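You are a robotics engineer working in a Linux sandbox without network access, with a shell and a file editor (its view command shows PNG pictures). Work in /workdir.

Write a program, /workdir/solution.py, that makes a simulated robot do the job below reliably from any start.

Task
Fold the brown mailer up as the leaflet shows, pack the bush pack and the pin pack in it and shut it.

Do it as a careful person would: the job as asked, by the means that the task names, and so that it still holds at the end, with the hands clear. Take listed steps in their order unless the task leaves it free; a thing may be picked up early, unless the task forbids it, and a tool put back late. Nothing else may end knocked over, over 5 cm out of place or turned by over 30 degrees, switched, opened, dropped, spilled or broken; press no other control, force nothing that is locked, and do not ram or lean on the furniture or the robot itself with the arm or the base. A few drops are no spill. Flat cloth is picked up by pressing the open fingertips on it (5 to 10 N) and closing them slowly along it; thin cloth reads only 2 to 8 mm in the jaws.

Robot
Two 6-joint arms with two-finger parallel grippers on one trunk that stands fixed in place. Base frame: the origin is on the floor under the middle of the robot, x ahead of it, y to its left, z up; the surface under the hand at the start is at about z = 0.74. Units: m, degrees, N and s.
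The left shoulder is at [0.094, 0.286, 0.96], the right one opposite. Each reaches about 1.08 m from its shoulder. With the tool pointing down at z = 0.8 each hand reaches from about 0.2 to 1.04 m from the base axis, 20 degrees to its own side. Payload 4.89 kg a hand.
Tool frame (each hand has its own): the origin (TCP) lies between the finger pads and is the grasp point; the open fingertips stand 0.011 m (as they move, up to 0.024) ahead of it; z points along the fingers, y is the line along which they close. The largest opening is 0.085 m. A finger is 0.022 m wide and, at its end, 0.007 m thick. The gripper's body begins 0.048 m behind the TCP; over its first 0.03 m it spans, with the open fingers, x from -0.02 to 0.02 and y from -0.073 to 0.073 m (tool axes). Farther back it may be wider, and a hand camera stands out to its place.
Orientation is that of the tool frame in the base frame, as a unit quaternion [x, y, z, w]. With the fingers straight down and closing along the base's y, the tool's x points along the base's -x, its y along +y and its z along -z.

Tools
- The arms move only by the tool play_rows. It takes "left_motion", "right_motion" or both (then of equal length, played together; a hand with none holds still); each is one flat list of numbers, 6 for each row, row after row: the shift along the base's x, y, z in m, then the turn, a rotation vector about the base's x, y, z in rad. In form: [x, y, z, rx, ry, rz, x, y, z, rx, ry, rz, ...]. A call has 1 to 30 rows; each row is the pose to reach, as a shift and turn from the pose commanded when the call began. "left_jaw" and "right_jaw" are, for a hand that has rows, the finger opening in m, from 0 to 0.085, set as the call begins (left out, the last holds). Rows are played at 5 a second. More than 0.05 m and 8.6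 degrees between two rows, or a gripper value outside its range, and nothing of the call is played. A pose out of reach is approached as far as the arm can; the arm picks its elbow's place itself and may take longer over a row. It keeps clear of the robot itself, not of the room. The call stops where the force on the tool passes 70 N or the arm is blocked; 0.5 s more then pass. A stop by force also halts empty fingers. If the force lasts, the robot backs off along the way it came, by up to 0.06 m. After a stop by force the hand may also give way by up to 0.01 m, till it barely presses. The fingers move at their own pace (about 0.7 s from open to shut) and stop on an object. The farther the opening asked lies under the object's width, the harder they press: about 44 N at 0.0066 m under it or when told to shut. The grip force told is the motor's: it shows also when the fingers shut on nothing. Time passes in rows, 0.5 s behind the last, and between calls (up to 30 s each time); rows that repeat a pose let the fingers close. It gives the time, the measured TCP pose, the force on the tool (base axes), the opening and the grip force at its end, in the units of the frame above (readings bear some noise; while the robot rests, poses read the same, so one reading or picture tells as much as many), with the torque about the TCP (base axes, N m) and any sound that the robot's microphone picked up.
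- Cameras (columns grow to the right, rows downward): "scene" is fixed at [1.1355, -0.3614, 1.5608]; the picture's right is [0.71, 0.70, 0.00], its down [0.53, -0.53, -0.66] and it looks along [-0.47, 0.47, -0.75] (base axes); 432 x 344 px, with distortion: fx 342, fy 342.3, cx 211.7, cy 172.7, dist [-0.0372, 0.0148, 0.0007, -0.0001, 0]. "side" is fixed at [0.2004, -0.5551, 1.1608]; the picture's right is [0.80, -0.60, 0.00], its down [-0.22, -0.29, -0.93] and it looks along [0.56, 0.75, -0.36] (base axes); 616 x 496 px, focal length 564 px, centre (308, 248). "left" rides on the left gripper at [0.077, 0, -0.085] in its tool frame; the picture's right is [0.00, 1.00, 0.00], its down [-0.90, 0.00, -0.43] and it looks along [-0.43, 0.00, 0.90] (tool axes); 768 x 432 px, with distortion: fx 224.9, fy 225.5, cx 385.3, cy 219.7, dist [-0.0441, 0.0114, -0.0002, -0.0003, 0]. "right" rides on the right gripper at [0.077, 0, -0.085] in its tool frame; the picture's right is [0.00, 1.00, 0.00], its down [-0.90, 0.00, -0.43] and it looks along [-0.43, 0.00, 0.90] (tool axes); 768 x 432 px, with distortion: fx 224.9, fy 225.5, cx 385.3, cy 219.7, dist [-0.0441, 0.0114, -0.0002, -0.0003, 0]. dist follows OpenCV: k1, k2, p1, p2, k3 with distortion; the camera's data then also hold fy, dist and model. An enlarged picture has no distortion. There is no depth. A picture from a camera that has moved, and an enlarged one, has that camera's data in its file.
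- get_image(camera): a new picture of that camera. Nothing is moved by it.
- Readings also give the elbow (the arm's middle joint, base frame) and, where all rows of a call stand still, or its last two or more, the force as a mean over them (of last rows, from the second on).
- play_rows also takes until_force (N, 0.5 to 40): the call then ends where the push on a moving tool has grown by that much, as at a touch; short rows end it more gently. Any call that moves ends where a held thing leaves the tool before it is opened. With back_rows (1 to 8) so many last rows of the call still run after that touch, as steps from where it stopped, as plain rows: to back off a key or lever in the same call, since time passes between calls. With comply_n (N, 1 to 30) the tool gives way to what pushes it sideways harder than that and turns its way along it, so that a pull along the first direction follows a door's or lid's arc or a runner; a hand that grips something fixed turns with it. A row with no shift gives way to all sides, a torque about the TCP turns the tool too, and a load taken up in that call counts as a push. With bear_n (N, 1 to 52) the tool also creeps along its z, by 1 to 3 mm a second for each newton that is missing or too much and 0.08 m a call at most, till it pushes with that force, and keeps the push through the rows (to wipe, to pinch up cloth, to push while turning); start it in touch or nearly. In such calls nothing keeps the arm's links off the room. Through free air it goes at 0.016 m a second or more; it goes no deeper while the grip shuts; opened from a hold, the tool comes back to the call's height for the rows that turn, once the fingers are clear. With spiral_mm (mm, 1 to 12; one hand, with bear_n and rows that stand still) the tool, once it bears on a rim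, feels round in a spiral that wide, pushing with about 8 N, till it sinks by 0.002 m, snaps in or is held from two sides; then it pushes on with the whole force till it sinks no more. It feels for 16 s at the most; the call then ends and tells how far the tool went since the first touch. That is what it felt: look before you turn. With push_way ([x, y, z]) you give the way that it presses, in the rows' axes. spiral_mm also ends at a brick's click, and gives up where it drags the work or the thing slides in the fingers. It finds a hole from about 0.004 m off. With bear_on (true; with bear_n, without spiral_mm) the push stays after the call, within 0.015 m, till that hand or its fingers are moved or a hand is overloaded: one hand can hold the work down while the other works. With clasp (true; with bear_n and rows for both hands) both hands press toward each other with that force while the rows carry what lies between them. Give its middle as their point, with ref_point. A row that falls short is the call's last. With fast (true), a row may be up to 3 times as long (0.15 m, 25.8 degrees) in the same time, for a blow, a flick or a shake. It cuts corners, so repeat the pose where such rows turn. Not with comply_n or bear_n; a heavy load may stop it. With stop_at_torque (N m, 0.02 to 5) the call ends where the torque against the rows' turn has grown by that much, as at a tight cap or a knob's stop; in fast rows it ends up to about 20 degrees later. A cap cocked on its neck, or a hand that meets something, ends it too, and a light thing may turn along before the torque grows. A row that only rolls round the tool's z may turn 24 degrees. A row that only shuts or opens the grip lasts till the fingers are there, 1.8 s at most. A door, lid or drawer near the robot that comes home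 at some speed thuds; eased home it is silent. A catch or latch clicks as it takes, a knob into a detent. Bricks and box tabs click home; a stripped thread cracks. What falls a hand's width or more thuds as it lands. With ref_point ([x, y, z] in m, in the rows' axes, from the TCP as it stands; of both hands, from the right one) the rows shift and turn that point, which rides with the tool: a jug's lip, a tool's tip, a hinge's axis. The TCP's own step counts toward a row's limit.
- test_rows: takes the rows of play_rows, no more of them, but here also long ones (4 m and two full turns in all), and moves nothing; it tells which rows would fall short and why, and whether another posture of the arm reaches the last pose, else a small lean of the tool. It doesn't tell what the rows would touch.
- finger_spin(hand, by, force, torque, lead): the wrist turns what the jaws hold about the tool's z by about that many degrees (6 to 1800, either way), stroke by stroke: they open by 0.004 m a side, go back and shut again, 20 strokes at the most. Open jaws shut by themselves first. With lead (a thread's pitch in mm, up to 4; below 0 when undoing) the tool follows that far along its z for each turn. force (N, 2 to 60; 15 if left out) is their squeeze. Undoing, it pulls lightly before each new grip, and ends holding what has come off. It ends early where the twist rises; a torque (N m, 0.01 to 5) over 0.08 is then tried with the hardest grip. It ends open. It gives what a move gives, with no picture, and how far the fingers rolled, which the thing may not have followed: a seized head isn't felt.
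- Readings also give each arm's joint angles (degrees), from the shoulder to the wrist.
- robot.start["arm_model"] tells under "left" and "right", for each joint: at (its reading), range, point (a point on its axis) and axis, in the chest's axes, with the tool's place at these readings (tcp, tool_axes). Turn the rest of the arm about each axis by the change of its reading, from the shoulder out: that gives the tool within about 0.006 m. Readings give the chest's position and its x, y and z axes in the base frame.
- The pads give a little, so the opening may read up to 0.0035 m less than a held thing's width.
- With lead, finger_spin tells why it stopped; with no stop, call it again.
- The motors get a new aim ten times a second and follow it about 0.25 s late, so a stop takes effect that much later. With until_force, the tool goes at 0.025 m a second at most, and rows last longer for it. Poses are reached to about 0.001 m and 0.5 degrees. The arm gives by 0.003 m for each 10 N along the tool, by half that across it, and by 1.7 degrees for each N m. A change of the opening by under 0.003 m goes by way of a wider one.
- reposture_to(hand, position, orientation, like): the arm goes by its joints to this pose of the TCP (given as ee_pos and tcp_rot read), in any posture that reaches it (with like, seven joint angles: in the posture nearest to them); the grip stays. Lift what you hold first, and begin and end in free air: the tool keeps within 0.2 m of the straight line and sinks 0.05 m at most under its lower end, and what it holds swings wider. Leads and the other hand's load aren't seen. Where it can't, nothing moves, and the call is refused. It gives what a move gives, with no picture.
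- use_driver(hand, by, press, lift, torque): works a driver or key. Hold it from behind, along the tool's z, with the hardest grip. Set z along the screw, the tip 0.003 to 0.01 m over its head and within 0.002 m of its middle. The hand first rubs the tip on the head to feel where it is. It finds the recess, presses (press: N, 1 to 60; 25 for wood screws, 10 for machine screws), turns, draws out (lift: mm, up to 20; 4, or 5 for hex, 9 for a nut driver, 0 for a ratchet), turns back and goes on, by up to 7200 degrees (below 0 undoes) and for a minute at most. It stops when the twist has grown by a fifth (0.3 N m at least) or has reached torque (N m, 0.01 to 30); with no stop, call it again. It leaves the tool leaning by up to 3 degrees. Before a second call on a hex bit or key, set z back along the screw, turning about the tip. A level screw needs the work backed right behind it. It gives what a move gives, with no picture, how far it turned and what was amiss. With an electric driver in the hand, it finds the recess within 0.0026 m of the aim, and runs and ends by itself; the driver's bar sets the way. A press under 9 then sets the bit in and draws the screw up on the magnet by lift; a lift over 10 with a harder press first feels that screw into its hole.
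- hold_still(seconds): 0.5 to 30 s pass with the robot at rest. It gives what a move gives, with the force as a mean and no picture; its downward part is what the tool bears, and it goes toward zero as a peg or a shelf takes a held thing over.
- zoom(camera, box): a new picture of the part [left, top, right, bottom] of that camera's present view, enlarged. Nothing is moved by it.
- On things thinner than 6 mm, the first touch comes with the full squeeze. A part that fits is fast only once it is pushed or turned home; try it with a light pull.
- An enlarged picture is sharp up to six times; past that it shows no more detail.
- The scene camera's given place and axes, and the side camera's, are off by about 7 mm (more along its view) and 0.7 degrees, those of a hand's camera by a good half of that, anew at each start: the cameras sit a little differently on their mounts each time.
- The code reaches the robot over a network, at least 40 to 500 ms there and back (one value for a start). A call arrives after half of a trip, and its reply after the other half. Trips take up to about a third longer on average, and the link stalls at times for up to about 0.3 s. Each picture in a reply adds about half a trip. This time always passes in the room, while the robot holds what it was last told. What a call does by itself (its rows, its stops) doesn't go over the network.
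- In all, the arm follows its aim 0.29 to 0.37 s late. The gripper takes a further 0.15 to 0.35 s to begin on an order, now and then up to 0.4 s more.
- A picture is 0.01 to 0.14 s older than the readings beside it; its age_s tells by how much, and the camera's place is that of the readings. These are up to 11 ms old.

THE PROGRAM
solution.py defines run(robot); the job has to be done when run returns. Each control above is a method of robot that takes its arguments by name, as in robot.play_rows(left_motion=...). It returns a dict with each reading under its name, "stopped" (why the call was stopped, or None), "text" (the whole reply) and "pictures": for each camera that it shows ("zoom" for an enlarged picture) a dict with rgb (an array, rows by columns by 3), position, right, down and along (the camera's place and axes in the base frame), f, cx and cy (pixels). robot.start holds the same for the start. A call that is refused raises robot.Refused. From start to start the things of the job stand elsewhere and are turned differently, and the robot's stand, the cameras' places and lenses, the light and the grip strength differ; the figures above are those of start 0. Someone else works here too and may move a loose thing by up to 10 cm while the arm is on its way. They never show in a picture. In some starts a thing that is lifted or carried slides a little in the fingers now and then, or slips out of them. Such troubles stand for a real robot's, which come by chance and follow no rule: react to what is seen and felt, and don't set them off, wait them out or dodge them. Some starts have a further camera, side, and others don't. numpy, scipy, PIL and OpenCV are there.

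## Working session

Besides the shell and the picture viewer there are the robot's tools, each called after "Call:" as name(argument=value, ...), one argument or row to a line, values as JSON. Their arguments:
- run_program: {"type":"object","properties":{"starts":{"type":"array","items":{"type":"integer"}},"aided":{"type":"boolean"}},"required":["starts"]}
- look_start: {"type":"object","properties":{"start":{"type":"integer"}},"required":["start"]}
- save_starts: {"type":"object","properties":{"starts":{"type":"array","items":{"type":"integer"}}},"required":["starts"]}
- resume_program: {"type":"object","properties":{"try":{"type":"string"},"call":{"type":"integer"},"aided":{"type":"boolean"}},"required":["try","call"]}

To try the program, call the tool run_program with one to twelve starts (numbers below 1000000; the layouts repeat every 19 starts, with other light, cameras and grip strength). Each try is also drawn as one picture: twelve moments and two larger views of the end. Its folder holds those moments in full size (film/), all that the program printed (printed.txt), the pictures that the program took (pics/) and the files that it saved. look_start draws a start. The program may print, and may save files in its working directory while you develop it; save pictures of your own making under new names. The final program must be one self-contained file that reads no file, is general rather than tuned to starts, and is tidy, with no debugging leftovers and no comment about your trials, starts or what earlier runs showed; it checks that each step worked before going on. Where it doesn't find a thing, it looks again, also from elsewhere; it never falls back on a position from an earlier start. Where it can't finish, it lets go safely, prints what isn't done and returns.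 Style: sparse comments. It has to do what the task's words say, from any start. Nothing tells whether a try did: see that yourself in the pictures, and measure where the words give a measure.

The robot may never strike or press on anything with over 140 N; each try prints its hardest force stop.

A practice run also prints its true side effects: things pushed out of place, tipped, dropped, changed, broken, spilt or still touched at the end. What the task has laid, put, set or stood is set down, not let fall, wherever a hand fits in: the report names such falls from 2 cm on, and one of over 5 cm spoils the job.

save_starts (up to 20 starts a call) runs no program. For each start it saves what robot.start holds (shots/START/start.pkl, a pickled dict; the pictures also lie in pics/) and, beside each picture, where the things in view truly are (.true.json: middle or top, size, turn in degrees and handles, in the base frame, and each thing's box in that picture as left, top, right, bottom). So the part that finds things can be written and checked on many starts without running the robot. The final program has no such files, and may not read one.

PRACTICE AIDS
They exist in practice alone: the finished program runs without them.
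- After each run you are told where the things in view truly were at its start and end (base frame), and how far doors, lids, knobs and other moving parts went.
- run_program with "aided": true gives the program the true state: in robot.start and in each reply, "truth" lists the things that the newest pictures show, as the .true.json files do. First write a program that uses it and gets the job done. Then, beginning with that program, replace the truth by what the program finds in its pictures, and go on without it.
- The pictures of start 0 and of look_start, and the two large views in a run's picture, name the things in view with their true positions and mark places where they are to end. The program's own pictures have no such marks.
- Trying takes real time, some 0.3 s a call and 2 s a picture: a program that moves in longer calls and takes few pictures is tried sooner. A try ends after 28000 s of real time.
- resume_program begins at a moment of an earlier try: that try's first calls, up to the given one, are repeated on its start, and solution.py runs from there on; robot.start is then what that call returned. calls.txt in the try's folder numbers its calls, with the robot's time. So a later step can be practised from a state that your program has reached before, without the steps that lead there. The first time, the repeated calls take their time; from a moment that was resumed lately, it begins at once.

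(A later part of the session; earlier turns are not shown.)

View /workdir/pics/ends.png

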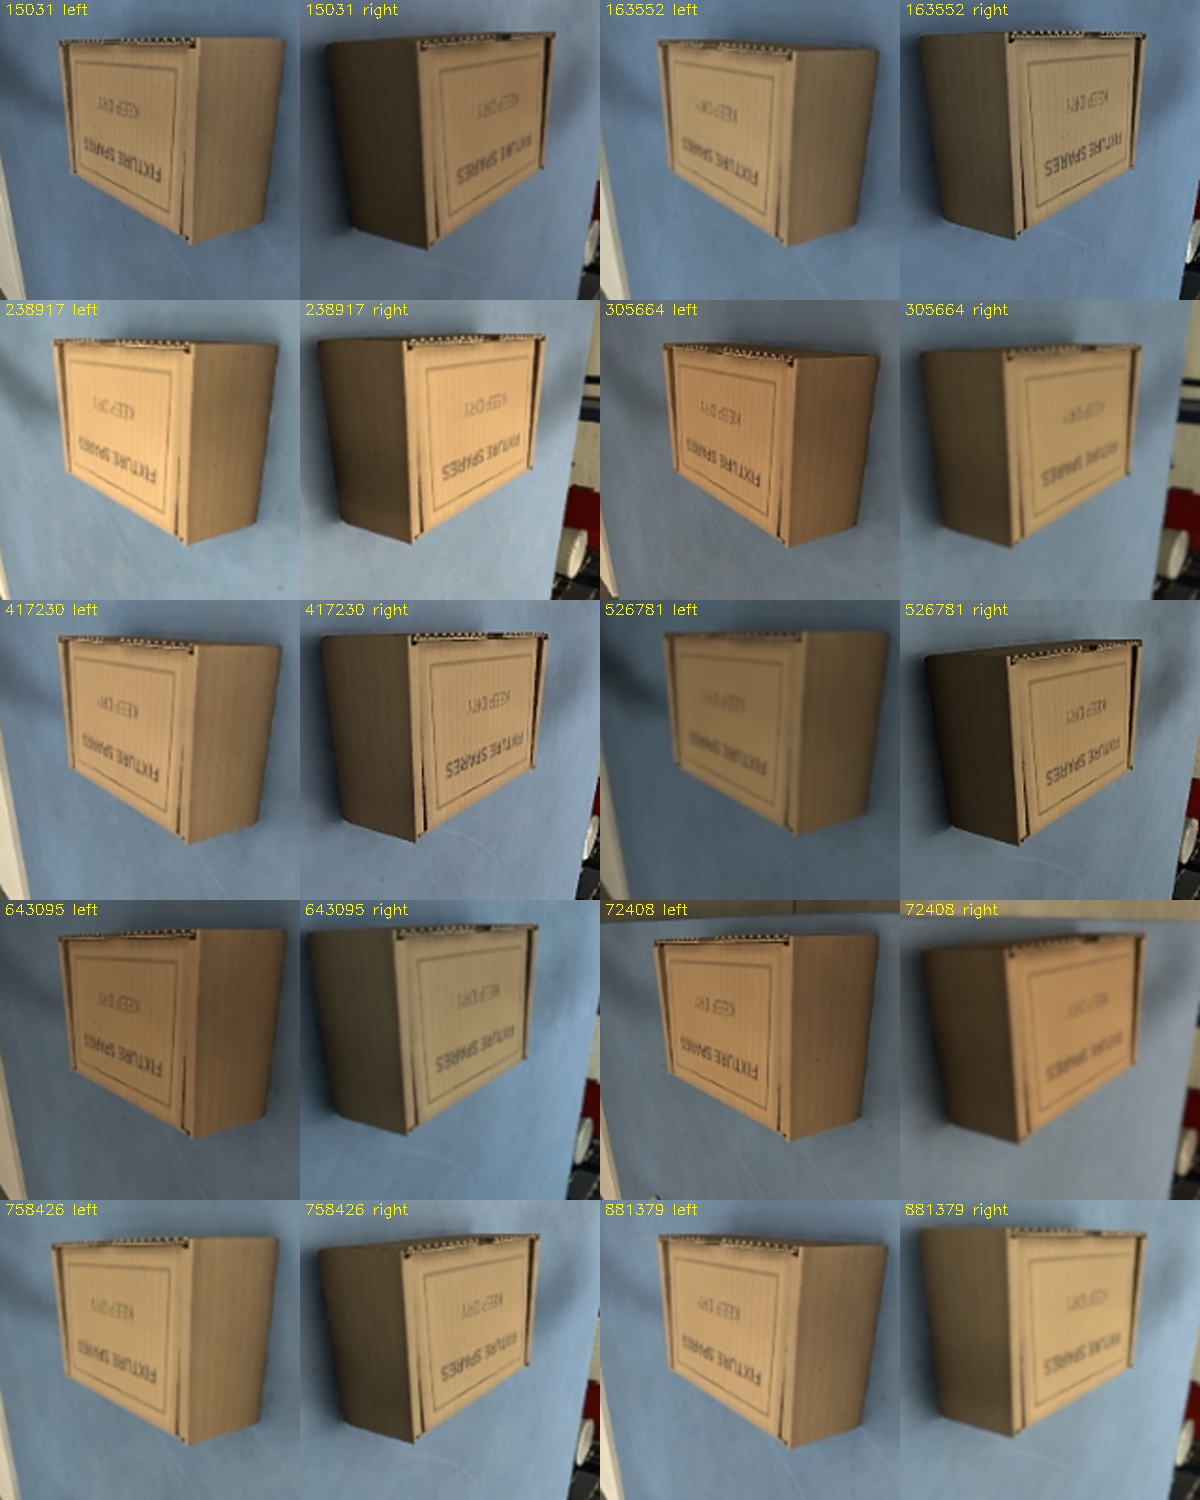

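View /workdir/runs/048_start526781/film.png

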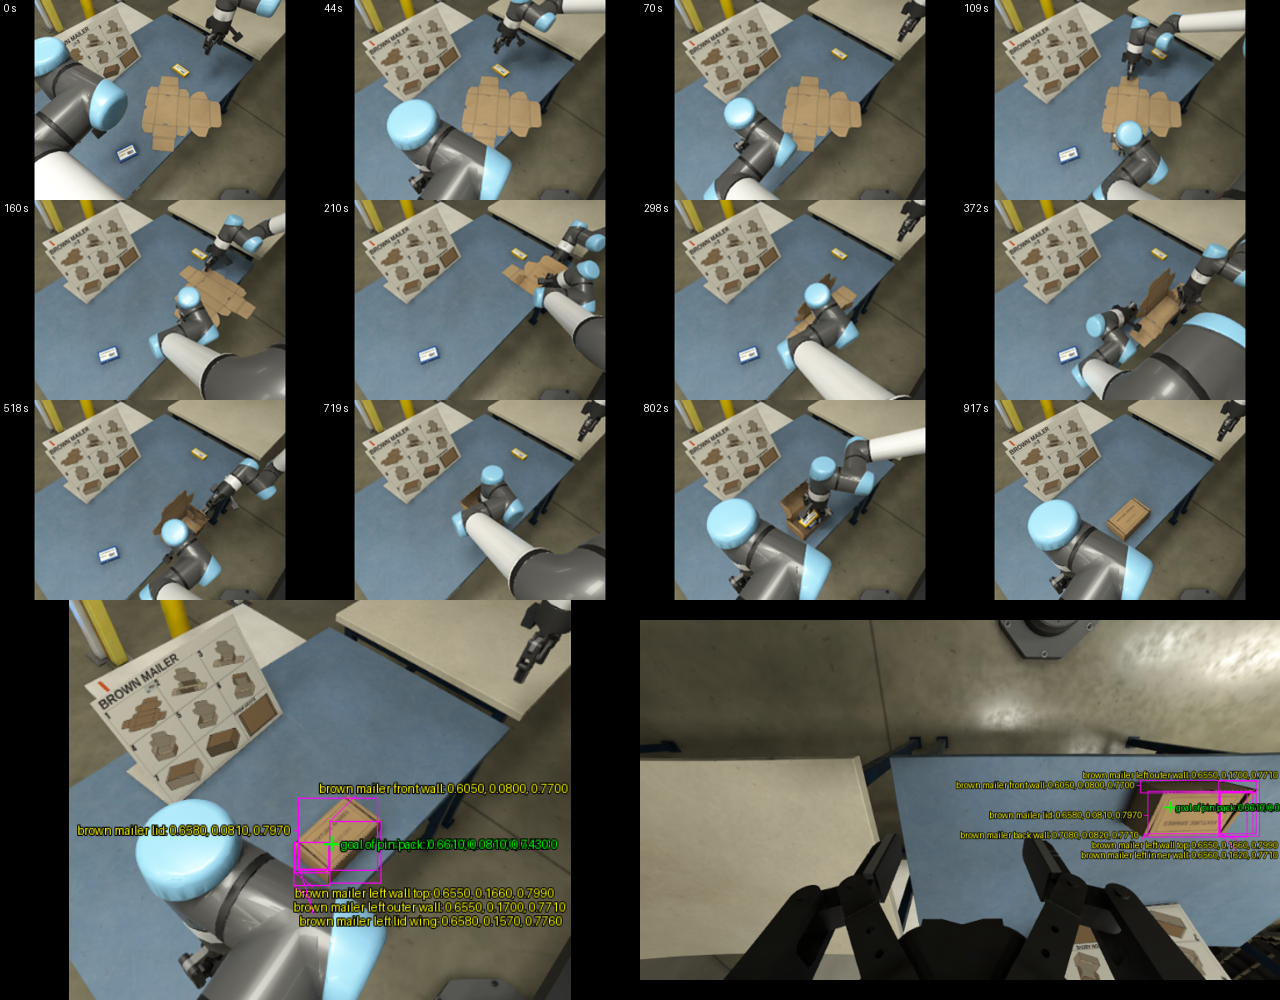

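Call:
run_program(
  starts=[90217,137560],
)

```text
start 90217: the program ran to its end; ended at 823 s after 347 calls; force stops 0; side effects: none; picture: runs/049_start90217/film.png
truly, at the start (base frame, m): brown mailer middle [0.735, 0.006, 0.741], turned 39.0 degrees; bush pack middle [0.863, 0.277, 0.748], turned 70.0 degrees; brown mailer inside top [0.732, 0.01, 0.743], turned 39.0 degrees; pin pack middle [0.708, -0.258, 0.748], turned -117.0 degrees; brown mailer left front ear middle [0.7, -0.122, 0.741], turned to -0.0 degrees (shut 90.0, open 0.0); brown mailer left inner wall middle [0.593, -0.107, 0.741], turned to -0.0 degrees (shut 90.0, open 0.0); brown mailer tuck flap middle [0.589, 0.19, 0.741], turned to -0.0 degrees (shut 90.0, open 0.0); brown mailer left wall top middle [0.618, -0.087, 0.741], turned to -0.0 degrees (shut 90.0, open 0.0); brown mailer left outer wall middle [0.643, -0.067, 0.741], turned to -0.0 degrees (shut 90.0, open 0.0); brown mailer lid middle [0.635, 0.131, 0.741], turned to -0.0 degrees (shut 90.0, open 0.0); brown mailer right lid wing middle [0.712, 0.193, 0.741], turned to 0.0 degrees (shut 90.0, open 0.0); brown mailer left lid wing middle [0.559, 0.07, 0.741], turned to 0.0 degrees (shut 90.0, open 0.0); brown mailer front wall middle [0.785, -0.056, 0.741], turned to 0.0 degrees (shut 90.0, open 0.0); brown mailer left back ear middle [0.602, 0.001, 0.741], turned to 0.0 degrees (shut 90.0, open 0.0); brown mailer back wall middle [0.685, 0.07, 0.741], turned to -0.0 degrees (shut 90.0, open 0.0); brown mailer right back ear middle [0.77, 0.135, 0.741], turned to 0.0 degrees (shut 90.0, open 0.0)
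truly, at the end (base frame, m): brown mailer middle [0.66, 0.079, 0.741], turned -90.0 degrees; bush pack middle [0.663, 0.078, 0.751], turned 1.0 degrees; brown mailer inside top [0.664, 0.079, 0.743], turned -90.0 degrees; pin pack middle [0.66, 0.079, 0.767], turned -89.0 degrees; brown mailer left wall top middle [0.66, 0.164, 0.8], turned to 83.3 degrees (shut 90.0, open 0.0); brown mailer left front ear middle [0.63, 0.164, 0.769], turned to 89.4 degrees (shut 90.0, open 0.0); brown mailer left outer wall middle [0.66, 0.167, 0.771], turned to 89.6 degrees (shut 90.0, open 0.0); brown mailer left inner wall middle [0.66, 0.16, 0.772], turned to 95.9 degrees (shut 90.0, open 0.0); brown mailer left lid wing middle [0.661, 0.154, 0.776], turned to 94.1 degrees (shut 90.0, open 0.0); brown mailer left back ear middle [0.688, 0.164, 0.769], turned to 89.5 degrees (shut 90.0, open 0.0); brown mailer lid middle [0.66, 0.079, 0.797], turned to 91.4 degrees (shut 90.0, open 0.0); brown mailer front wall middle [0.608, 0.078, 0.77], turned to 89.1 degrees (shut 90.0, open 0.0); brown mailer tuck flap middle [0.611, 0.078, 0.769], turned to 88.2 degrees (shut 90.0, open 0.0); brown mailer back wall middle [0.711, 0.079, 0.771], turned to 91.3 degrees (shut 90.0, open 0.0)
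truly, parts that move: brown mailer left front ear turns from 90 (shut) to 0 (open) degrees: -0 at the start, -38.8 to 159.1 on the way, 89.4 at the end; brown mailer left inner wall turns from 90 (shut) to 0 (open) degrees: -0 at the start, -0 to 110.8 on the way, 95.9 at the end; brown mailer tuck flap turns from 90 (shut) to 0 (open) degrees: -0 at the start, -4.1 to 118.7 on the way, 88.2 at the end; brown mailer left wall top turns from 90 (shut) to 0 (open) degrees: -0 at the start, -0 to 99.1 on the way, 83.3 at the end; brown mailer left outer wall turns from 90 (shut) to 0 (open) degrees: -0 at the start, -1.5 to 90.5 on the way, 89.6 at the end; brown mailer lid turns from 90 (shut) to 0 (open) degrees: -0 at the start, -51.1 to 91.4 on the way, 91.4 at the end; brown mailer right lid wing turns from 90 (shut) to 0 (open) degrees: 0 at the start, 0 to 163.5 on the way, 93.9 at the end; brown mailer left lid wing turns from 90 (shut) to 0 (open) degrees: 0 at the start, 0 to 163.2 on the way, 94.1 at the end

start 137560: the program ran to its end; ended at 826 s after 356 calls; force stops 0; side effects: none; picture: runs/049_start137560/film.png
truly, at the start (base frame, m): brown mailer middle [0.783, 0.286, 0.741], turned -179.0 degrees; bush pack middle [0.693, 0.479, 0.748], turned 139.0 degrees; brown mailer inside top [0.783, 0.282, 0.743], turned -179.0 degrees; pin pack middle [0.756, -0.219, 0.748], turned 145.0 degrees; brown mailer right lid wing middle [0.689, 0.124, 0.741], turned to 0.0 degrees (shut 90.0, open 0.0); brown mailer tuck flap middle [0.789, 0.051, 0.741], turned to -0.0 degrees (shut 90.0, open 0.0); brown mailer lid middle [0.787, 0.126, 0.741], turned to -0.0 degrees (shut 90.0, open 0.0); brown mailer right back ear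 middle [0.678, 0.204, 0.741], turned to 0.0 degrees (shut 90.0, open 0.0)
truly, at the end (base frame, m): brown mailer middle [0.661, 0.08, 0.741], turned -89.0 degrees; bush pack middle [0.664, 0.08, 0.751], turned -179.0 degrees; brown mailer inside top [0.665, 0.08, 0.743], turned -89.0 degrees; pin pack middle [0.663, 0.079, 0.767], turned 91.0 degrees; brown mailer left wall top middle [0.66, 0.165, 0.799], turned to 92.9 degrees (shut 90.0, open 0.0); brown mailer left front ear middle [0.631, 0.165, 0.769], turned to 89.4 degrees (shut 90.0, open 0.0); brown mailer left outer wall middle [0.66, 0.169, 0.771], turned to 89.5 degrees (shut 90.0, open 0.0); brown mailer left inner wall middle [0.66, 0.161, 0.771], turned to 86.4 degrees (shut 90.0, open 0.0); brown mailer left lid wing middle [0.661, 0.156, 0.776], turned to 92.4 degrees (shut 90.0, open 0.0); brown mailer left back ear middle [0.689, 0.166, 0.769], turned to 89.5 degrees (shut 90.0, open 0.0); brown mailer lid middle [0.662, 0.08, 0.797], turned to 91.3 degrees (shut 90.0, open 0.0); brown mailer front wall middle [0.609, 0.079, 0.77], turned to 89.1 degrees (shut 90.0, open 0.0); brown mailer tuck flap middle [0.612, 0.079, 0.769], turned to 88.2 degrees (shut 90.0, open 0.0); brown mailer back wall middle [0.712, 0.081, 0.771], turned to 91.3 degrees (shut 90.0, open 0.0)
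truly, parts that move: brown mailer right lid wing turns from 90 (shut) to 0 (open) degrees: 0 at the start, 0 to 160.3 on the way, 92.5 at the end; brown mailer tuck flap turns from 90 (shut) to 0 (open) degrees: -0 at the start, -4.7 to 119.4 on the way, 88.2 at the end; brown mailer lid turns from 90 (shut) to 0 (open) degrees: -0 at the start, -39.9 to 91.3 on the way, 91.3 at the end; brown mailer right back ear turns from 90 (shut) to 0 (open) degrees: 0 at the start, -60.2 to 151.4 on the way, 89.5 at the end; brown mailer right outer wall turns from 90 (shut) to 0 (open) degrees: -0 at the start, -0 to 90.4 on the way, 89.5 at the end; brown mailer right wall top turns from 90 (shut) to 0 (open) degrees: -0 at the start, -0.1 to 99.3 on the way, 91.7 at the end; brown mailer right front ear turns from 90 (shut) to 0 (open) degrees: -0 at the start, -46.2 to 155.7 on the way, 89.4 at the end; brown mailer right inner wall turns from 90 (shut) to 0 (open) degrees: -0 at the start, -0.1 to 109.2 on the way, 87.6 at the end
```

```bash
python3 -c "
import random; random.seed(49)
done={s%19 for s in [15031,72408,163552,238917,305664,417230,526781,643095,758426,881379]}
print(sorted(done)); print([19*random.randrange(100,52000)+k for k in range(19) if k not in done])"
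```

```text
[0, 2, 3, 6, 7, 9, 11, 18]
[85178, 430658, 516463, 139506, 404710, 938422, 692183, 638547, 63760, 848461, 57701]
```

Call:
run_program(
  starts=[85178,430658,516463,139506,404710,938422,692183,638547,63760,848461,57701],
)

```text
start 85178: the program ran to its end; ended at 797 s after 339 calls; force stops 0; side effects: none; picture: runs/050_start85178/film.png
truly, at the start (base frame, m): brown mailer middle [0.737, 0.139, 0.741], turned -61.0 degrees; bush pack middle [0.821, 0.425, 0.748], turned -103.0 degrees; brown mailer inside top [0.74, 0.141, 0.743], turned -61.0 degrees; pin pack middle [0.69, -0.103, 0.748], turned 148.0 degrees; brown mailer right front ear middle [0.719, 0.007, 0.741], turned to -0.0 degrees (shut 90.0, open 0.0); brown mailer left inner wall middle [0.65, 0.299, 0.741], turned to -0.0 degrees (shut 90.0, open 0.0); brown mailer front wall middle [0.666, 0.101, 0.741], turned to 0.0 degrees (shut 90.0, open 0.0); brown mailer right wall top middle [0.809, 0.008, 0.741], turned to -0.0 degrees (shut 90.0, open 0.0); brown mailer right outer wall middle [0.793, 0.036, 0.741], turned to -0.0 degrees (shut 90.0, open 0.0); brown mailer right inner wall middle [0.824, -0.02, 0.741], turned to -0.0 degrees (shut 90.0, open 0.0); brown mailer left wall top middle [0.665, 0.271, 0.741], turned to -0.0 degrees (shut 90.0, open 0.0); brown mailer left outer wall middle [0.681, 0.243, 0.741], turned to -0.0 degrees (shut 90.0, open 0.0); brown mailer left back ear middle [0.755, 0.272, 0.741], turned to 0.0 degrees (shut 90.0, open 0.0); brown mailer right back ear middle [0.858, 0.083, 0.741], turned to 0.0 degrees (shut 90.0, open 0.0); brown mailer left front ear middle [0.616, 0.196, 0.741], turned to -0.0 degrees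 (shut 90.0, open 0.0); brown mailer left lid wing middle [0.83, 0.302, 0.741], turned to 0.0 degrees (shut 90.0, open 0.0)
truly, at the end (base frame, m): brown mailer middle [0.662, 0.081, 0.741], turned -89.0 degrees; bush pack middle [0.665, 0.083, 0.751], turned -179.0 degrees; brown mailer inside top [0.666, 0.081, 0.743], turned -89.0 degrees; pin pack middle [0.663, 0.081, 0.767], turned 91.0 degrees; brown mailer left wall top middle [0.66, 0.166, 0.799], turned to 92.4 degrees (shut 90.0, open 0.0); brown mailer left front ear middle [0.63, 0.165, 0.769], turned to 89.4 degrees (shut 90.0, open 0.0); brown mailer left outer wall middle [0.66, 0.17, 0.771], turned to 89.5 degrees (shut 90.0, open 0.0); brown mailer left inner wall middle [0.66, 0.162, 0.771], turned to 86.9 degrees (shut 90.0, open 0.0); brown mailer left lid wing middle [0.661, 0.157, 0.776], turned to 92.9 degrees (shut 90.0, open 0.0); brown mailer left back ear middle [0.688, 0.167, 0.769], turned to 89.5 degrees (shut 90.0, open 0.0); brown mailer lid middle [0.662, 0.081, 0.797], turned to 91.4 degrees (shut 90.0, open 0.0); brown mailer front wall middle [0.61, 0.08, 0.77], turned to 89.1 degrees (shut 90.0, open 0.0); brown mailer tuck flap middle [0.613, 0.08, 0.769], turned to 88.2 degrees (shut 90.0, open 0.0); brown mailer back wall middle [0.712, 0.082, 0.771], turned to 91.3 degrees (shut 90.0, open 0.0)
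truly, parts that move: brown mailer right front ear turns from 90 (shut) to 0 (open) degrees: -0 at the start, -49.7 to 152.9 on the way, 89.4 at the end; brown mailer left inner wall turns from 90 (shut) to 0 (open) degrees: -0 at the start, -0 to 109.1 on the way, 86.9 at the end; brown mailer front wall turns from 90 (shut) to 0 (open) degrees: 0 at the start, 0 to 154.2 on the way, 89.1 at the end; brown mailer right wall top turns from 90 (shut) to 0 (open) degrees: -0 at the start, -0.1 to 99.4 on the way, 92 at the end; brown mailer right outer wall turns from 90 (shut) to 0 (open) degrees: -0 at the start, -0 to 90.4 on the way, 89.5 at the end; brown mailer right inner wall turns from 90 (shut) to 0 (open) degrees: -0 at the start, -0 to 108.6 on the way, 87.3 at the end; brown mailer left wall top turns from 90 (shut) to 0 (open) degrees: -0 at the start, -0 to 99.3 on the way, 92.4 at the end; brown mailer left outer wall turns from 90 (shut) to 0 (open) degrees: -0 at the start, -1.7 to 90.4 on the way, 89.5 at the end

start 430658: the program ran to its end; ended at 812 s after 316 calls; force stops 0; side effects: none; picture: runs/050_start430658/film.png
truly, at the start (base frame, m): brown mailer middle [0.786, -0.015, 0.741], turned -120.0 degrees; bush pack middle [0.905, 0.365, 0.748], turned 12.0 degrees; brown mailer inside top [0.789, -0.017, 0.743], turned -120.0 degrees; pin pack middle [0.718, -0.376, 0.748], turned -38.0 degrees; brown mailer right inner wall middle [0.696, -0.172, 0.741], turned to -0.0 degrees (shut 90.0, open 0.0); brown mailer right wall top middle [0.712, -0.145, 0.741], turned to -0.0 degrees (shut 90.0, open 0.0); brown mailer right back ear middle [0.801, -0.147, 0.741], turned to 0.0 degrees (shut 90.0, open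 0.0); brown mailer right outer wall middle [0.728, -0.117, 0.741], turned to -0.0 degrees (shut 90.0, open 0.0); brown mailer right lid wing middle [0.876, -0.179, 0.741], turned to 0.0 degrees (shut 90.0, open 0.0); brown mailer right front ear middle [0.664, -0.069, 0.741], turned to -0.0 degrees (shut 90.0, open 0.0); brown mailer back wall middle [0.856, -0.055, 0.741], turned to -0.0 degrees (shut 90.0, open 0.0); brown mailer lid middle [0.924, -0.094, 0.741], turned to -0.0 degrees (shut 90.0, open 0.0); brown mailer front wall middle [0.716, 0.025, 0.741], turned to 0.0 degrees (shut 90.0, open 0.0)
truly, at the end (base frame, m): brown mailer middle [0.758, 0.081, 0.741], turned -91.0 degrees; bush pack middle [0.761, 0.081, 0.751], turned -2.0 degrees; brown mailer inside top [0.762, 0.081, 0.743], turned -91.0 degrees; pin pack middle [0.76, 0.081, 0.767], turned -91.0 degrees; brown mailer left wall top middle [0.759, 0.166, 0.799], turned to 93.3 degrees (shut 90.0, open 0.0); brown mailer left front ear middle [0.731, 0.166, 0.769], turned to 89.4 degrees (shut 90.0, open 0.0); brown mailer left outer wall middle [0.759, 0.169, 0.771], turned to 89.5 degrees (shut 90.0, open 0.0); brown mailer left inner wall middle [0.759, 0.162, 0.771], turned to 86.0 degrees (shut 90.0, open 0.0); brown mailer left lid wing middle [0.761, 0.156, 0.776], turned to 93.9 degrees (shut 90.0, open 0.0); brown mailer left back ear middle [0.788, 0.165, 0.769], turned to 89.4 degrees (shut 90.0, open 0.0); brown mailer front wall middle [0.707, 0.081, 0.77], turned to 90.2 degrees (shut 90.0, open 0.0); brown mailer tuck flap middle [0.71, 0.081, 0.769], turned to 87.2 degrees (shut 90.0, open 0.0); brown mailer lid middle [0.76, 0.081, 0.797], turned to 92.3 degrees (shut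 90.0, open 0.0)
truly, parts that move: brown mailer right inner wall turns from 90 (shut) to 0 (open) degrees: -0 at the start, -0 to 107.5 on the way, 87.5 at the end; brown mailer right wall top turns from 90 (shut) to 0 (open) degrees: -0 at the start, -0 to 99.3 on the way, 91.8 at the end; brown mailer right back ear turns from 90 (shut) to 0 (open) degrees: 0 at the start, -47.7 to 153.4 on the way, 89.4 at the end; brown mailer right outer wall turns from 90 (shut) to 0 (open) degrees: -0 at the start, -0 to 90.4 on the way, 89.5 at the end; brown mailer right lid wing turns from 90 (shut) to 0 (open) degrees: 0 at the start, 0 to 161.1 on the way, 93.4 at the end; brown mailer right front ear turns from 90 (shut) to 0 (open) degrees: -0 at the start, -33.1 to 156.6 on the way, 89.4 at the end; brown mailer back wall turns from 90 (shut) to 0 (open) degrees: -0 at the start, -0 to 153.2 on the way, 90.4 at the end; brown mailer lid turns from 90 (shut) to 0 (open) degrees: -0 at the start, -39.1 to 92.3 on the way, 92.3 at the end

start 516463: the program ran to its end; ended at 791 s after 340 calls; force stops 0; side effects: none; picture: runs/050_start516463/film.png
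truly, at the start (base frame, m): brown mailer middle [0.735, 0.006, 0.741], turned 39.0 degrees; bush pack middle [0.863, 0.277, 0.748], turned 70.0 degrees; brown mailer inside top [0.732, 0.01, 0.743], turned 39.0 degrees; pin pack middle [0.708, -0.258, 0.748], turned -117.0 degrees; brown mailer tuck flap middle [0.589, 0.19, 0.741], turned to -0.0 degrees (shut 90.0, open 0.0); brown mailer lid middle [0.635, 0.131, 0.741], turned to -0.0 degrees (shut 90.0, open 0.0); brown mailer right lid wing middle [0.712, 0.193, 0.741], turned to 0.0 degrees (shut 90.0, open 0.0); brown mailer left lid wing middle [0.559, 0.07, 0.741], turned to 0.0 degrees (shut 90.0, open 0.0); brown mailer back wall middle [0.685, 0.07, 0.741], turned to -0.0 degrees (shut 90.0, open 0.0); brown mailer right back ear middle [0.77, 0.135, 0.741], turned to 0.0 degrees (shut 90.0, open 0.0); brown mailer left inner wall middle [0.593, -0.107, 0.741], turned to -0.0 degrees (shut 90.0, open 0.0); brown mailer left wall top middle [0.618, -0.087, 0.741], turned to -0.0 degrees (shut 90.0, open 0.0); brown mailer left back ear middle [0.602, 0.001, 0.741], turned to 0.0 degrees (shut 90.0, open 0.0); brown mailer left outer wall middle [0.643, -0.067, 0.741], turned to -0.0 degrees (shut 90.0, open 0.0); brown mailer left front ear middle [0.7, -0.122, 0.741], turned to -0.0 degrees (shut 90.0, open 0.0); brown mailer right outer wall middle [0.827, 0.08, 0.741], turned to -0.0 degrees (shut 90.0, open 0.0)
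truly, at the end (base frame, m): brown mailer middle [0.658, 0.082, 0.741], turned -88.0 degrees; bush pack middle [0.663, 0.082, 0.751], turned 2.0 degrees; brown mailer inside top [0.662, 0.082, 0.743], turned -88.0 degrees; pin pack middle [0.659, 0.082, 0.767], turned -88.0 degrees; brown mailer left wall top middle [0.655, 0.167, 0.799], turned to 93.1 degrees (shut 90.0, open 0.0); brown mailer left front ear middle [0.626, 0.166, 0.769], turned to 89.4 degrees (shut 90.0, open 0.0); brown mailer left outer wall middle [0.655, 0.17, 0.771], turned to 89.5 degrees (shut 90.0, open 0.0); brown mailer left inner wall middle [0.655, 0.163, 0.771], turned to 86.2 degrees (shut 90.0, open 0.0); brown mailer left lid wing middle [0.657, 0.158, 0.776], turned to 92.5 degrees (shut 90.0, open 0.0); brown mailer left back ear middle [0.684, 0.168, 0.769], turned to 89.5 degrees (shut 90.0, open 0.0); brown mailer lid middle [0.658, 0.082, 0.797], turned to 91.6 degrees (shut 90.0, open 0.0); brown mailer front wall middle [0.606, 0.08, 0.77], turned to 89.4 degrees (shut 90.0, open 0.0); brown mailer tuck flap middle [0.609, 0.081, 0.769], turned to 87.9 degrees (shut 90.0, open 0.0); brown mailer back wall middle [0.709, 0.083, 0.771], turned to 91.1 degrees (shut 90.0, open 0.0)
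truly, parts that move: brown mailer tuck flap turns from 90 (shut) to 0 (open) degrees: -0 at the start, -4.1 to 117.7 on the way, 87.9 at the end; brown mailer lid turns from 90 (shut) to 0 (open) degrees: -0 at the start, -39.6 to 91.6 on the way, 91.6 at the end; brown mailer right lid wing turns from 90 (shut) to 0 (open) degrees: 0 at the start, 0 to 159 on the way, 91.5 at the end; brown mailer left lid wing turns from 90 (shut) to 0 (open) degrees: 0 at the start, 0 to 160.3 on the way, 92.5 at the end; brown mailer back wall turns from 90 (shut) to 0 (open) degrees: -0 at the start, -0 to 153.7 on the way, 91.1 at the end; brown mailer right back ear turns from 90 (shut) to 0 (open) degrees: 0 at the start, -49.1 to 150.4 on the way, 89.4 at the end; brown mailer left inner wall turns from 90 (shut) to 0 (open) degrees: -0 at the start, -0 to 108.5 on the way, 86.2 at the end; brown mailer left wall top turns from 90 (shut) to 0 (open) degrees: -0 at the start, -0.2 to 99.3 on the way, 93.1 at the end

start 139506: the program ran to its end; ended at 725 s after 324 calls; force stops 0; side effects: none; picture: runs/050_start139506/film.png
truly, at the start (base frame, m): brown mailer middle [0.758, 0.027, 0.741], turned -96.0 degrees; bush pack middle [0.817, 0.412, 0.748], turned -3.0 degrees; brown mailer inside top [0.762, 0.026, 0.743], turned -96.0 degrees; pin pack middle [0.767, -0.313, 0.748], turned -168.0 degrees; brown mailer right inner wall middle [0.739, -0.154, 0.741], turned to -0.0 degrees (shut 90.0, open 0.0); brown mailer right wall top middle [0.743, -0.122, 0.741], turned to -0.0 degrees (shut 90.0, open 0.0); brown mailer right outer wall middle [0.746, -0.09, 0.741], turned to -0.0 degrees (shut 90.0, open 0.0); brown mailer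 right front ear middle [0.668, -0.072, 0.741], turned to -0.0 degrees (shut 90.0, open 0.0); brown mailer right back ear middle [0.826, -0.088, 0.741], turned to 0.0 degrees (shut 90.0, open 0.0); brown mailer right lid wing middle [0.907, -0.087, 0.741], turned to 0.0 degrees (shut 90.0, open 0.0)
truly, at the end (base frame, m): brown mailer middle [0.759, 0.082, 0.741], turned -90.0 degrees; bush pack middle [0.761, 0.083, 0.751], turned -1.0 degrees; brown mailer inside top [0.763, 0.082, 0.743], turned -90.0 degrees; pin pack middle [0.761, 0.082, 0.767], turned -90.0 degrees; brown mailer left wall top middle [0.759, 0.167, 0.799], turned to 92.7 degrees (shut 90.0, open 0.0); brown mailer left front ear middle [0.729, 0.167, 0.769], turned to 89.4 degrees (shut 90.0, open 0.0); brown mailer left outer wall middle [0.759, 0.171, 0.771], turned to 89.5 degrees (shut 90.0, open 0.0); brown mailer left inner wall middle [0.759, 0.163, 0.771], turned to 86.6 degrees (shut 90.0, open 0.0); brown mailer left lid wing middle [0.76, 0.159, 0.776], turned to 91.4 degrees (shut 90.0, open 0.0); brown mailer left back ear middle [0.787, 0.167, 0.769], turned to 89.5 degrees (shut 90.0, open 0.0); brown mailer front wall middle [0.707, 0.082, 0.77], turned to 89.2 degrees (shut 90.0, open 0.0); brown mailer tuck flap middle [0.71, 0.082, 0.769], turned to 88.1 degrees (shut 90.0, open 0.0); brown mailer lid middle [0.759, 0.082, 0.797], turned to 91.4 degrees (shut 90.0, open 0.0)
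truly, parts that move: brown mailer right inner wall turns from 90 (shut) to 0 (open) degrees: -0 at the start, -0 to 108.5 on the way, 87.2 at the end; brown mailer right wall top turns from 90 (shut) to 0 (open) degrees: -0 at the start, -0.1 to 99.2 on the way, 92.1 at the end; brown mailer right outer wall turns from 90 (shut) to 0 (open) degrees: -0 at the start, -0 to 90.4 on the way, 89.5 at the end; brown mailer right front ear turns from 90 (shut) to 0 (open) degrees: -0 at the start, -28.9 to 156.8 on the way, 89.4 at the end; brown mailer right back ear turns from 90 (shut) to 0 (open) degrees: 0 at the start, -47.7 to 152.1 on the way, 89.5 at the end; brown mailer right lid wing turns from 90 (shut) to 0 (open) degrees: 0 at the start, 0 to 160.4 on the way, 92.4 at the end; brown mailer left inner wall turns from 90 (shut) to 0 (open) degrees: -0 at the start, -0 to 109.1 on the way, 86.6 at the end; brown mailer left wall top turns from 90 (shut) to 0 (open) degrees: -0 at the start, -0 to 99.2 on the way, 92.7 at the end

start 404710: the program ran to its end; ended at 907 s after 367 calls; force stops 0; side effects: none; picture: runs/050_start404710/film.png
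truly, at the start (base frame, m): brown mailer middle [0.757, -0.049, 0.741], turned -174.0 degrees; bush pack middle [0.718, 0.343, 0.748], turned -164.0 degrees; brown mailer inside top [0.757, -0.053, 0.743], turned -174.0 degrees; pin pack middle [0.676, -0.416, 0.748], turned 25.0 degrees; brown mailer tuck flap middle [0.781, -0.282, 0.741], turned to -0.0 degrees (shut 90.0, open 0.0); brown mailer right lid wing middle [0.676, -0.218, 0.741], turned to 0.0 degrees (shut 90.0, open 0.0); brown mailer lid middle [0.773, -0.207, 0.741], turned to -0.0 degrees (shut 90.0, open 0.0); brown mailer right front ear middle [0.642, 0.019, 0.741], turned to -0.0 degrees (shut 90.0, open 0.0); brown mailer right back ear middle [0.658, -0.139, 0.741], turned to 0.0 degrees (shut 90.0, open 0.0); brown mailer back wall middle [0.765, -0.129, 0.741], turned to -0.0 degrees (shut 90.0, open 0.0); brown mailer front wall middle [0.748, 0.031, 0.741], turned to 0.0 degrees (shut 90.0, open 0.0); brown mailer left lid wing middle [0.871, -0.198, 0.741], turned to 0.0 degrees (shut 90.0, open 0.0); brown mailer right wall top middle [0.608, -0.064, 0.741], turned to -0.0 degrees (shut 90.0, open 0.0); brown mailer right outer wall middle [0.64, -0.061, 0.741], turned to -0.0 degrees (shut 90.0, open 0.0); brown mailer right inner wall middle [0.576, -0.068, 0.741], turned to -0.0 degrees (shut 90.0, open 0.0); brown mailer left back ear middle [0.872, -0.116, 0.741], turned to 0.0 degrees (shut 90.0, open 0.0)
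truly, at the end (base frame, m): brown mailer middle [0.661, 0.079, 0.741], turned -89.0 degrees; bush pack middle [0.663, 0.079, 0.751], turned -179.0 degrees; brown mailer inside top [0.665, 0.079, 0.743], turned -89.0 degrees; pin pack middle [0.664, 0.078, 0.767], turned 90.0 degrees; brown mailer left wall top middle [0.659, 0.164, 0.799], turned to 92.7 degrees (shut 90.0, open 0.0); brown mailer left front ear middle [0.63, 0.163, 0.769], turned to 89.4 degrees (shut 90.0, open 0.0); brown mailer left outer wall middle [0.659, 0.167, 0.771], turned to 89.5 degrees (shut 90.0, open 0.0); brown mailer left inner wall middle [0.659, 0.16, 0.771], turned to 86.6 degrees (shut 90.0, open 0.0); brown mailer left lid wing middle [0.661, 0.154, 0.776], turned to 92.9 degrees (shut 90.0, open 0.0); brown mailer left back ear middle [0.688, 0.164, 0.769], turned to 89.5 degrees (shut 90.0, open 0.0); brown mailer lid middle [0.661, 0.079, 0.797], turned to 91.4 degrees (shut 90.0, open 0.0); brown mailer front wall middle [0.609, 0.078, 0.77], turned to 89.2 degrees (shut 90.0, open 0.0); brown mailer tuck flap middle [0.612, 0.078, 0.769], turned to 88.1 degrees (shut 90.0, open 0.0); brown mailer back wall middle [0.711, 0.079, 0.771], turned to 91.2 degrees (shut 90.0, open 0.0)
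truly, parts that move: brown mailer tuck flap turns from 90 (shut) to 0 (open) degrees: -0 at the start, -4.2 to 116.3 on the way, 88.1 at the end; brown mailer right lid wing turns from 90 (shut) to 0 (open) degrees: 0 at the start, 0 to 161.6 on the way, 93.7 at the end; brown mailer lid turns from 90 (shut) to 0 (open) degrees: -0 at the start, -40.9 to 91.4 on the way, 91.4 at the end; brown mailer right front ear turns from 90 (shut) to 0 (open) degrees: -0 at the start, -43 to 156.2 on the way, 89.4 at the end; brown mailer right back ear turns from 90 (shut) to 0 (open) degrees: 0 at the start, -49.6 to 153.1 on the way, 89.5 at the end; brown mailer back wall turns from 90 (shut) to 0 (open) degrees: -0 at the start, -0.1 to 153.8 on the way, 91.2 at the end; brown mailer front wall turns from 90 (shut) to 0 (open) degrees: 0 at the start, 0 to 152.4 on the way, 89.2 at the end; brown mailer left lid wing turns from 90 (shut) to 0 (open) degrees: 0 at the start, 0 to 160.3 on the way, 92.9 at the end

start 938422: the program ran to its end; ended at 903 s after 352 calls; force stops 0; side effects: none; picture: runs/050_start938422/film.png
truly, at the start (base frame, m): brown mailer middle [0.788, -0.073, 0.741], turned 147.0 degrees; bush pack middle [0.756, 0.189, 0.748], turned -138.0 degrees; brown mailer inside top [0.785, -0.076, 0.743], turned 147.0 degrees; pin pack middle [0.821, -0.334, 0.748], turned 164.0 degrees; brown mailer tuck flap middle [0.66, -0.27, 0.741], turned to -0.0 degrees (shut 90.0, open 0.0); brown mailer lid middle [0.701, -0.207, 0.741], turned to -0.0 degrees (shut 90.0, open 0.0); brown mailer left lid wing middle [0.783, -0.26, 0.741], turned to 0.0 degrees (shut 90.0, open 0.0); brown mailer right lid wing middle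 [0.618, -0.153, 0.741], turned to 0.0 degrees (shut 90.0, open 0.0); brown mailer back wall middle [0.744, -0.141, 0.741], turned to -0.0 degrees (shut 90.0, open 0.0); brown mailer left back ear middle [0.834, -0.198, 0.741], turned to 0.0 degrees (shut 90.0, open 0.0); brown mailer right front ear middle [0.741, 0.052, 0.741], turned to -0.0 degrees (shut 90.0, open 0.0); brown mailer right inner wall middle [0.636, 0.026, 0.741], turned to -0.0 degrees (shut 90.0, open 0.0); brown mailer right back ear middle [0.654, -0.081, 0.741], turned to 0.0 degrees (shut 90.0, open 0.0); brown mailer right wall top middle [0.662, 0.009, 0.741], turned to -0.0 degrees (shut 90.0, open 0.0); brown mailer right outer wall middle [0.689, -0.009, 0.741], turned to -0.0 degrees (shut 90.0, open 0.0); brown mailer left outer wall middle [0.886, -0.137, 0.741], turned to -0.0 degrees (shut 90.0, open 0.0)
truly, at the end (base frame, m): brown mailer middle [0.708, 0.082, 0.741], turned -89.0 degrees; bush pack middle [0.711, 0.082, 0.751], turned -179.0 degrees; brown mailer inside top [0.712, 0.082, 0.743], turned -89.0 degrees; pin pack middle [0.709, 0.082, 0.767], turned 92.0 degrees; brown mailer left wall top middle [0.706, 0.167, 0.799], turned to 93.0 degrees (shut 90.0, open 0.0); brown mailer left front ear middle [0.677, 0.166, 0.769], turned to 89.4 degrees (shut 90.0, open 0.0); brown mailer left outer wall middle [0.706, 0.17, 0.771], turned to 89.5 degrees (shut 90.0, open 0.0); brown mailer left inner wall middle [0.707, 0.163, 0.771], turned to 86.3 degrees (shut 90.0, open 0.0); brown mailer left lid wing middle [0.708, 0.157, 0.776], turned to 94.2 degrees (shut 90.0, open 0.0); brown mailer left back ear middle [0.735, 0.167, 0.769], turned to 89.5 degrees (shut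 90.0, open 0.0); brown mailer lid middle [0.708, 0.082, 0.797], turned to 91.7 degrees (shut 90.0, open 0.0); brown mailer front wall middle [0.656, 0.081, 0.77], turned to 89.5 degrees (shut 90.0, open 0.0); brown mailer tuck flap middle [0.659, 0.081, 0.769], turned to 87.8 degrees (shut 90.0, open 0.0)
truly, parts that move: brown mailer tuck flap turns from 90 (shut) to 0 (open) degrees: -0 at the start, -4 to 118.1 on the way, 87.8 at the end; brown mailer lid turns from 90 (shut) to 0 (open) degrees: -0 at the start, -39.7 to 91.7 on the way, 91.7 at the end; brown mailer left lid wing turns from 90 (shut) to 0 (open) degrees: 0 at the start, 0 to 161.2 on the way, 94.2 at the end; brown mailer right lid wing turns from 90 (shut) to 0 (open) degrees: 0 at the start, 0 to 159.2 on the way, 92.5 at the end; brown mailer back wall turns from 90 (shut) to 0 (open) degrees: -0 at the start, -0 to 153.3 on the way, 91 at the end; brown mailer left back ear turns from 90 (shut) to 0 (open) degrees: 0 at the start, -48 to 151.8 on the way, 89.5 at the end; brown mailer right front ear turns from 90 (shut) to 0 (open) degrees: -0 at the start, -32.3 to 156.7 on the way, 89.4 at the end; brown mailer right inner wall turns from 90 (shut) to 0 (open) degrees: -0 at the start, -0 to 109.8 on the way, 87.5 at the end

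start 692183: the program ran to its end; ended at 768 s after 339 calls; force stops 0; side effects: none; picture: runs/050_start692183/film.png
truly, at the start (base frame, m): brown mailer middle [0.788, 0.138, 0.741], turned -62.0 degrees; bush pack middle [0.756, 0.429, 0.748], turned 78.0 degrees; brown mailer inside top [0.792, 0.14, 0.743], turned -62.0 degrees; pin pack middle [0.748, -0.245, 0.748], turned 168.0 degrees; brown mailer left inner wall middle [0.703, 0.298, 0.741], turned to -0.0 degrees (shut 90.0, open 0.0); brown mailer left wall top middle [0.718, 0.27, 0.741], turned to -0.0 degrees (shut 90.0, open 0.0); brown mailer left outer wall middle [0.733, 0.242, 0.741], turned to -0.0 degrees (shut 90.0, open 0.0); brown mailer left front ear middle [0.668, 0.196, 0.741], turned to -0.0 degrees (shut 90.0, open 0.0); brown mailer left back ear middle [0.808, 0.27, 0.741], turned to 0.0 degrees (shut 90.0, open 0.0); brown mailer left lid wing middle [0.883, 0.3, 0.741], turned to 0.0 degrees (shut 90.0, open 0.0); brown mailer front wall middle [0.718, 0.1, 0.741], turned to 0.0 degrees (shut 90.0, open 0.0); brown mailer right front ear middle [0.769, 0.006, 0.741], turned to -0.0 degrees (shut 90.0, open 0.0); brown mailer back wall middle [0.86, 0.176, 0.741], turned to -0.0 degrees (shut 90.0, open 0.0); brown mailer lid middle [0.929, 0.213, 0.741], turned to -0.0 degrees (shut 90.0, open 0.0)
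truly, at the end (base frame, m): brown mailer middle [0.709, 0.08, 0.741], turned -90.0 degrees; bush pack middle [0.712, 0.081, 0.751], turned 0.0 degrees; brown mailer inside top [0.713, 0.08, 0.743], turned -90.0 degrees; pin pack middle [0.71, 0.082, 0.767], turned 90.0 degrees; brown mailer left wall top middle [0.709, 0.165, 0.8], turned to 88.4 degrees (shut 90.0, open 0.0); brown mailer left front ear middle [0.68, 0.165, 0.769], turned to 89.4 degrees (shut 90.0, open 0.0); brown mailer left outer wall middle [0.709, 0.169, 0.771], turned to 89.5 degrees (shut 90.0, open 0.0); brown mailer left inner wall middle [0.709, 0.161, 0.772], turned to 90.9 degrees (shut 90.0, open 0.0); brown mailer left lid wing middle [0.711, 0.155, 0.776], turned to 94.4 degrees (shut 90.0, open 0.0); brown mailer left back ear middle [0.738, 0.165, 0.769], turned to 89.4 degrees (shut 90.0, open 0.0); brown mailer front wall middle [0.657, 0.08, 0.77], turned to 90.5 degrees (shut 90.0, open 0.0); brown mailer lid middle [0.71, 0.08, 0.797], turned to 92.6 degrees (shut 90.0, open 0.0); brown mailer tuck flap middle [0.66, 0.08, 0.769], turned to 86.8 degrees (shut 90.0, open 0.0)
truly, parts that move: brown mailer left inner wall turns from 90 (shut) to 0 (open) degrees: -0 at the start, -0 to 109.5 on the way, 90.9 at the end; brown mailer left wall top turns from 90 (shut) to 0 (open) degrees: -0 at the start, -0 to 99.2 on the way, 88.4 at the end; brown mailer left outer wall turns from 90 (shut) to 0 (open) degrees: -0 at the start, -1.7 to 90.4 on the way, 89.5 at the end; brown mailer left front ear turns from 90 (shut) to 0 (open) degrees: -0 at the start, -35.6 to 155.5 on the way, 89.4 at the end; brown mailer left back ear turns from 90 (shut) to 0 (open) degrees: 0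 at the start, -52.7 to 149.9 on the way, 89.4 at the end; brown mailer left lid wing turns from 90 (shut) to 0 (open) degrees: 0 at the start, 0 to 163.4 on the way, 94.4 at the end; brown mailer front wall turns from 90 (shut) to 0 (open) degrees: 0 at the start, 0 to 150.5 on the way, 90.5 at the end; brown mailer right front ear turns from 90 (shut) to 0 (open) degrees: -0 at the start, -35.6 to 158.9 on the way, 89.4 at the end

start 638547: the program ran to its end; ended at 791 s after 332 calls; force stops 0; side effects: none; picture: runs/050_start638547/film.png
truly, at the start (base frame, m): brown mailer middle [0.777, -0.06, 0.741], turned -85.0 degrees; bush pack middle [0.932, 0.207, 0.748], turned -159.0 degrees; brown mailer inside top [0.781, -0.059, 0.743], turned -85.0 degrees; pin pack middle [0.873, -0.523, 0.748], turned -107.0 degrees; brown mailer left inner wall middle [0.762, 0.121, 0.741], turned to -0.0 degrees (shut 90.0, open 0.0); brown mailer left wall top middle [0.765, 0.09, 0.741], turned to -0.0 degrees (shut 90.0, open 0.0); brown mailer left outer wall middle [0.767, 0.058, 0.741], turned to -0.0 degrees (shut 90.0, open 0.0); brown mailer left front ear middle [0.689, 0.041, 0.741], turned to -0.0 degrees (shut 90.0, open 0.0); brown mailer left back ear middle [0.847, 0.054, 0.741], turned to 0.0 degrees (shut 90.0, open 0.0); brown mailer left lid wing middle [0.928, 0.052, 0.741], turned to 0.0 degrees (shut 90.0, open 0.0); brown mailer front wall middle [0.697, -0.066, 0.741], turned to 0.0 degrees (shut 90.0, open 0.0); brown mailer back wall middle [0.858, -0.053, 0.741], turned to -0.0 degrees (shut 90.0, open 0.0)
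truly, at the end (base frame, m): brown mailer middle [0.756, 0.08, 0.741], turned -89.0 degrees; bush pack middle [0.758, 0.08, 0.751], turned -178.0 degrees; brown mailer inside top [0.76, 0.08, 0.743], turned -89.0 degrees; pin pack middle [0.757, 0.082, 0.767], turned -88.0 degrees; brown mailer left wall top middle [0.755, 0.165, 0.799], turned to 93.3 degrees (shut 90.0, open 0.0); brown mailer left front ear middle [0.725, 0.164, 0.769], turned to 89.4 degrees (shut 90.0, open 0.0); brown mailer left outer wall middle [0.755, 0.168, 0.771], turned to 89.5 degrees (shut 90.0, open 0.0); brown mailer left inner wall middle [0.755, 0.161, 0.771], turned to 86.0 degrees (shut 90.0, open 0.0); brown mailer left lid wing middle [0.756, 0.156, 0.776], turned to 93.2 degrees (shut 90.0, open 0.0); brown mailer left back ear middle [0.783, 0.166, 0.769], turned to 89.5 degrees (shut 90.0, open 0.0); brown mailer front wall middle [0.705, 0.079, 0.77], turned to 89.2 degrees (shut 90.0, open 0.0); brown mailer tuck flap middle [0.708, 0.079, 0.769], turned to 88.1 degrees (shut 90.0, open 0.0); brown mailer lid middle [0.757, 0.08, 0.797], turned to 91.4 degrees (shut 90.0, open 0.0)
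truly, parts that move: brown mailer left inner wall turns from 90 (shut) to 0 (open) degrees: -0 at the start, -0 to 108.8 on the way, 86 at the end; brown mailer left wall top turns from 90 (shut) to 0 (open) degrees: -0 at the start, -0 to 99 on the way, 93.3 at the end; brown mailer left outer wall turns from 90 (shut) to 0 (open) degrees: -0 at the start, -1.3 to 90.4 on the way, 89.5 at the end; brown mailer left front ear turns from 90 (shut) to 0 (open) degrees: -0 at the start, -33.3 to 157.5 on the way, 89.4 at the end; brown mailer left back ear turns from 90 (shut) to 0 (open) degrees: 0 at the start, -43.1 to 150.4 on the way, 89.5 at the end; brown mailer left lid wing turns from 90 (shut) to 0 (open) degrees: 0 at the start, 0 to 161.4 on the way, 93.2 at the end; brown mailer front wall turns from 90 (shut) to 0 (open) degrees: 0 at the start, 0 to 149.9 on the way, 89.2 at the end; brown mailer back wall turns from 90 (shut) to 0 (open) degrees: -0 at the start, -0 to 152 on the way, 91.2 at the end

start 63760: the program ran to its end; ended at 985 s after 351 calls; force stops 0; side effects: none; picture: runs/050_start63760/film.png
truly, at the start (base frame, m): brown mailer middle [0.757, 0.074, 0.741], turned 127.0 degrees; bush pack middle [0.843, 0.38, 0.748], turned -105.0 degrees; brown mailer inside top [0.754, 0.072, 0.743], turned 127.0 degrees; pin pack middle [0.802, -0.225, 0.748], turned -161.0 degrees; brown mailer right inner wall middle [0.649, 0.219, 0.741], turned to 0.0 degrees (shut 90.0, open 0.0); brown mailer right wall top middle [0.667, 0.194, 0.741], turned to -0.0 degrees (shut 90.0, open 0.0); brown mailer right outer wall middle [0.687, 0.168, 0.741], turned to -0.0 degrees (shut 90.0, open 0.0); brown mailer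 right front ear middle [0.756, 0.207, 0.741], turned to -0.0 degrees (shut 90.0, open 0.0); brown mailer right back ear middle [0.629, 0.113, 0.741], turned to 0.0 degrees (shut 90.0, open 0.0); brown mailer right lid wing middle [0.57, 0.057, 0.741], turned to 0.0 degrees (shut 90.0, open 0.0); brown mailer front wall middle [0.821, 0.122, 0.741], turned to 0.0 degrees (shut 90.0, open 0.0); brown mailer back wall middle [0.692, 0.026, 0.741], turned to -0.0 degrees (shut 90.0, open 0.0); brown mailer lid middle [0.629, -0.021, 0.741], turned to -0.0 degrees (shut 90.0, open 0.0); brown mailer left front ear middle [0.885, 0.035, 0.741], turned to -0.0 degrees (shut 90.0, open 0.0); brown mailer tuck flap middle [0.569, -0.066, 0.741], turned to -0.0 degrees (shut 90.0, open 0.0); brown mailer left outer wall middle [0.827, -0.02, 0.741], turned to -0.0 degrees (shut 90.0, open 0.0)
truly, at the end (base frame, m): brown mailer middle [0.708, 0.08, 0.741], turned -91.0 degrees; bush pack middle [0.711, 0.079, 0.751], turned -179.0 degrees; brown mailer inside top [0.712, 0.08, 0.743], turned -91.0 degrees; pin pack middle [0.708, 0.079, 0.767], turned -90.0 degrees; brown mailer left wall top middle [0.709, 0.165, 0.799], turned to 93.3 degrees (shut 90.0, open 0.0); brown mailer left front ear middle [0.68, 0.166, 0.769], turned to 89.4 degrees (shut 90.0, open 0.0); brown mailer left outer wall middle [0.709, 0.169, 0.771], turned to 89.5 degrees (shut 90.0, open 0.0); brown mailer left inner wall middle [0.709, 0.162, 0.771], turned to 86.0 degrees (shut 90.0, open 0.0); brown mailer left lid wing middle [0.71, 0.156, 0.776], turned to 93.4 degrees (shut 90.0, open 0.0); brown mailer left back ear middle [0.737, 0.165, 0.769], turned to 89.4 degrees (shut 90.0, open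 0.0); brown mailer front wall middle [0.656, 0.081, 0.77], turned to 89.8 degrees (shut 90.0, open 0.0); brown mailer lid middle [0.709, 0.08, 0.797], turned to 92.0 degrees (shut 90.0, open 0.0); brown mailer tuck flap middle [0.659, 0.081, 0.769], turned to 87.5 degrees (shut 90.0, open 0.0)
truly, parts that move: brown mailer right inner wall turns from 90 (shut) to 0 (open) degrees: 0 at the start, 0 to 108.9 on the way, 87.7 at the end; brown mailer right wall top turns from 90 (shut) to 0 (open) degrees: -0 at the start, -0.2 to 99.2 on the way, 91.6 at the end; brown mailer right outer wall turns from 90 (shut) to 0 (open) degrees: -0 at the start, -0 to 90.4 on the way, 89.5 at the end; brown mailer right front ear turns from 90 (shut) to 0 (open) degrees: -0 at the start, -44.6 to 155.9 on the way, 89.4 at the end; brown mailer right back ear turns from 90 (shut) to 0 (open) degrees: 0 at the start, -64.9 to 152.5 on the way, 89.4 at the end; brown mailer right lid wing turns from 90 (shut) to 0 (open) degrees: 0 at the start, 0 to 160.2 on the way, 91.8 at the end; brown mailer front wall turns from 90 (shut) to 0 (open) degrees: 0 at the start, 0 to 152.8 on the way, 89.8 at the end; brown mailer back wall turns from 90 (shut) to 0 (open) degrees: -0 at the start, -0 to 158.4 on the way, 90.6 at the end

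start 848461: the program ran to its end; ended at 929 s after 361 calls; force stops 0; side effects: none; picture: runs/050_start848461/film.png
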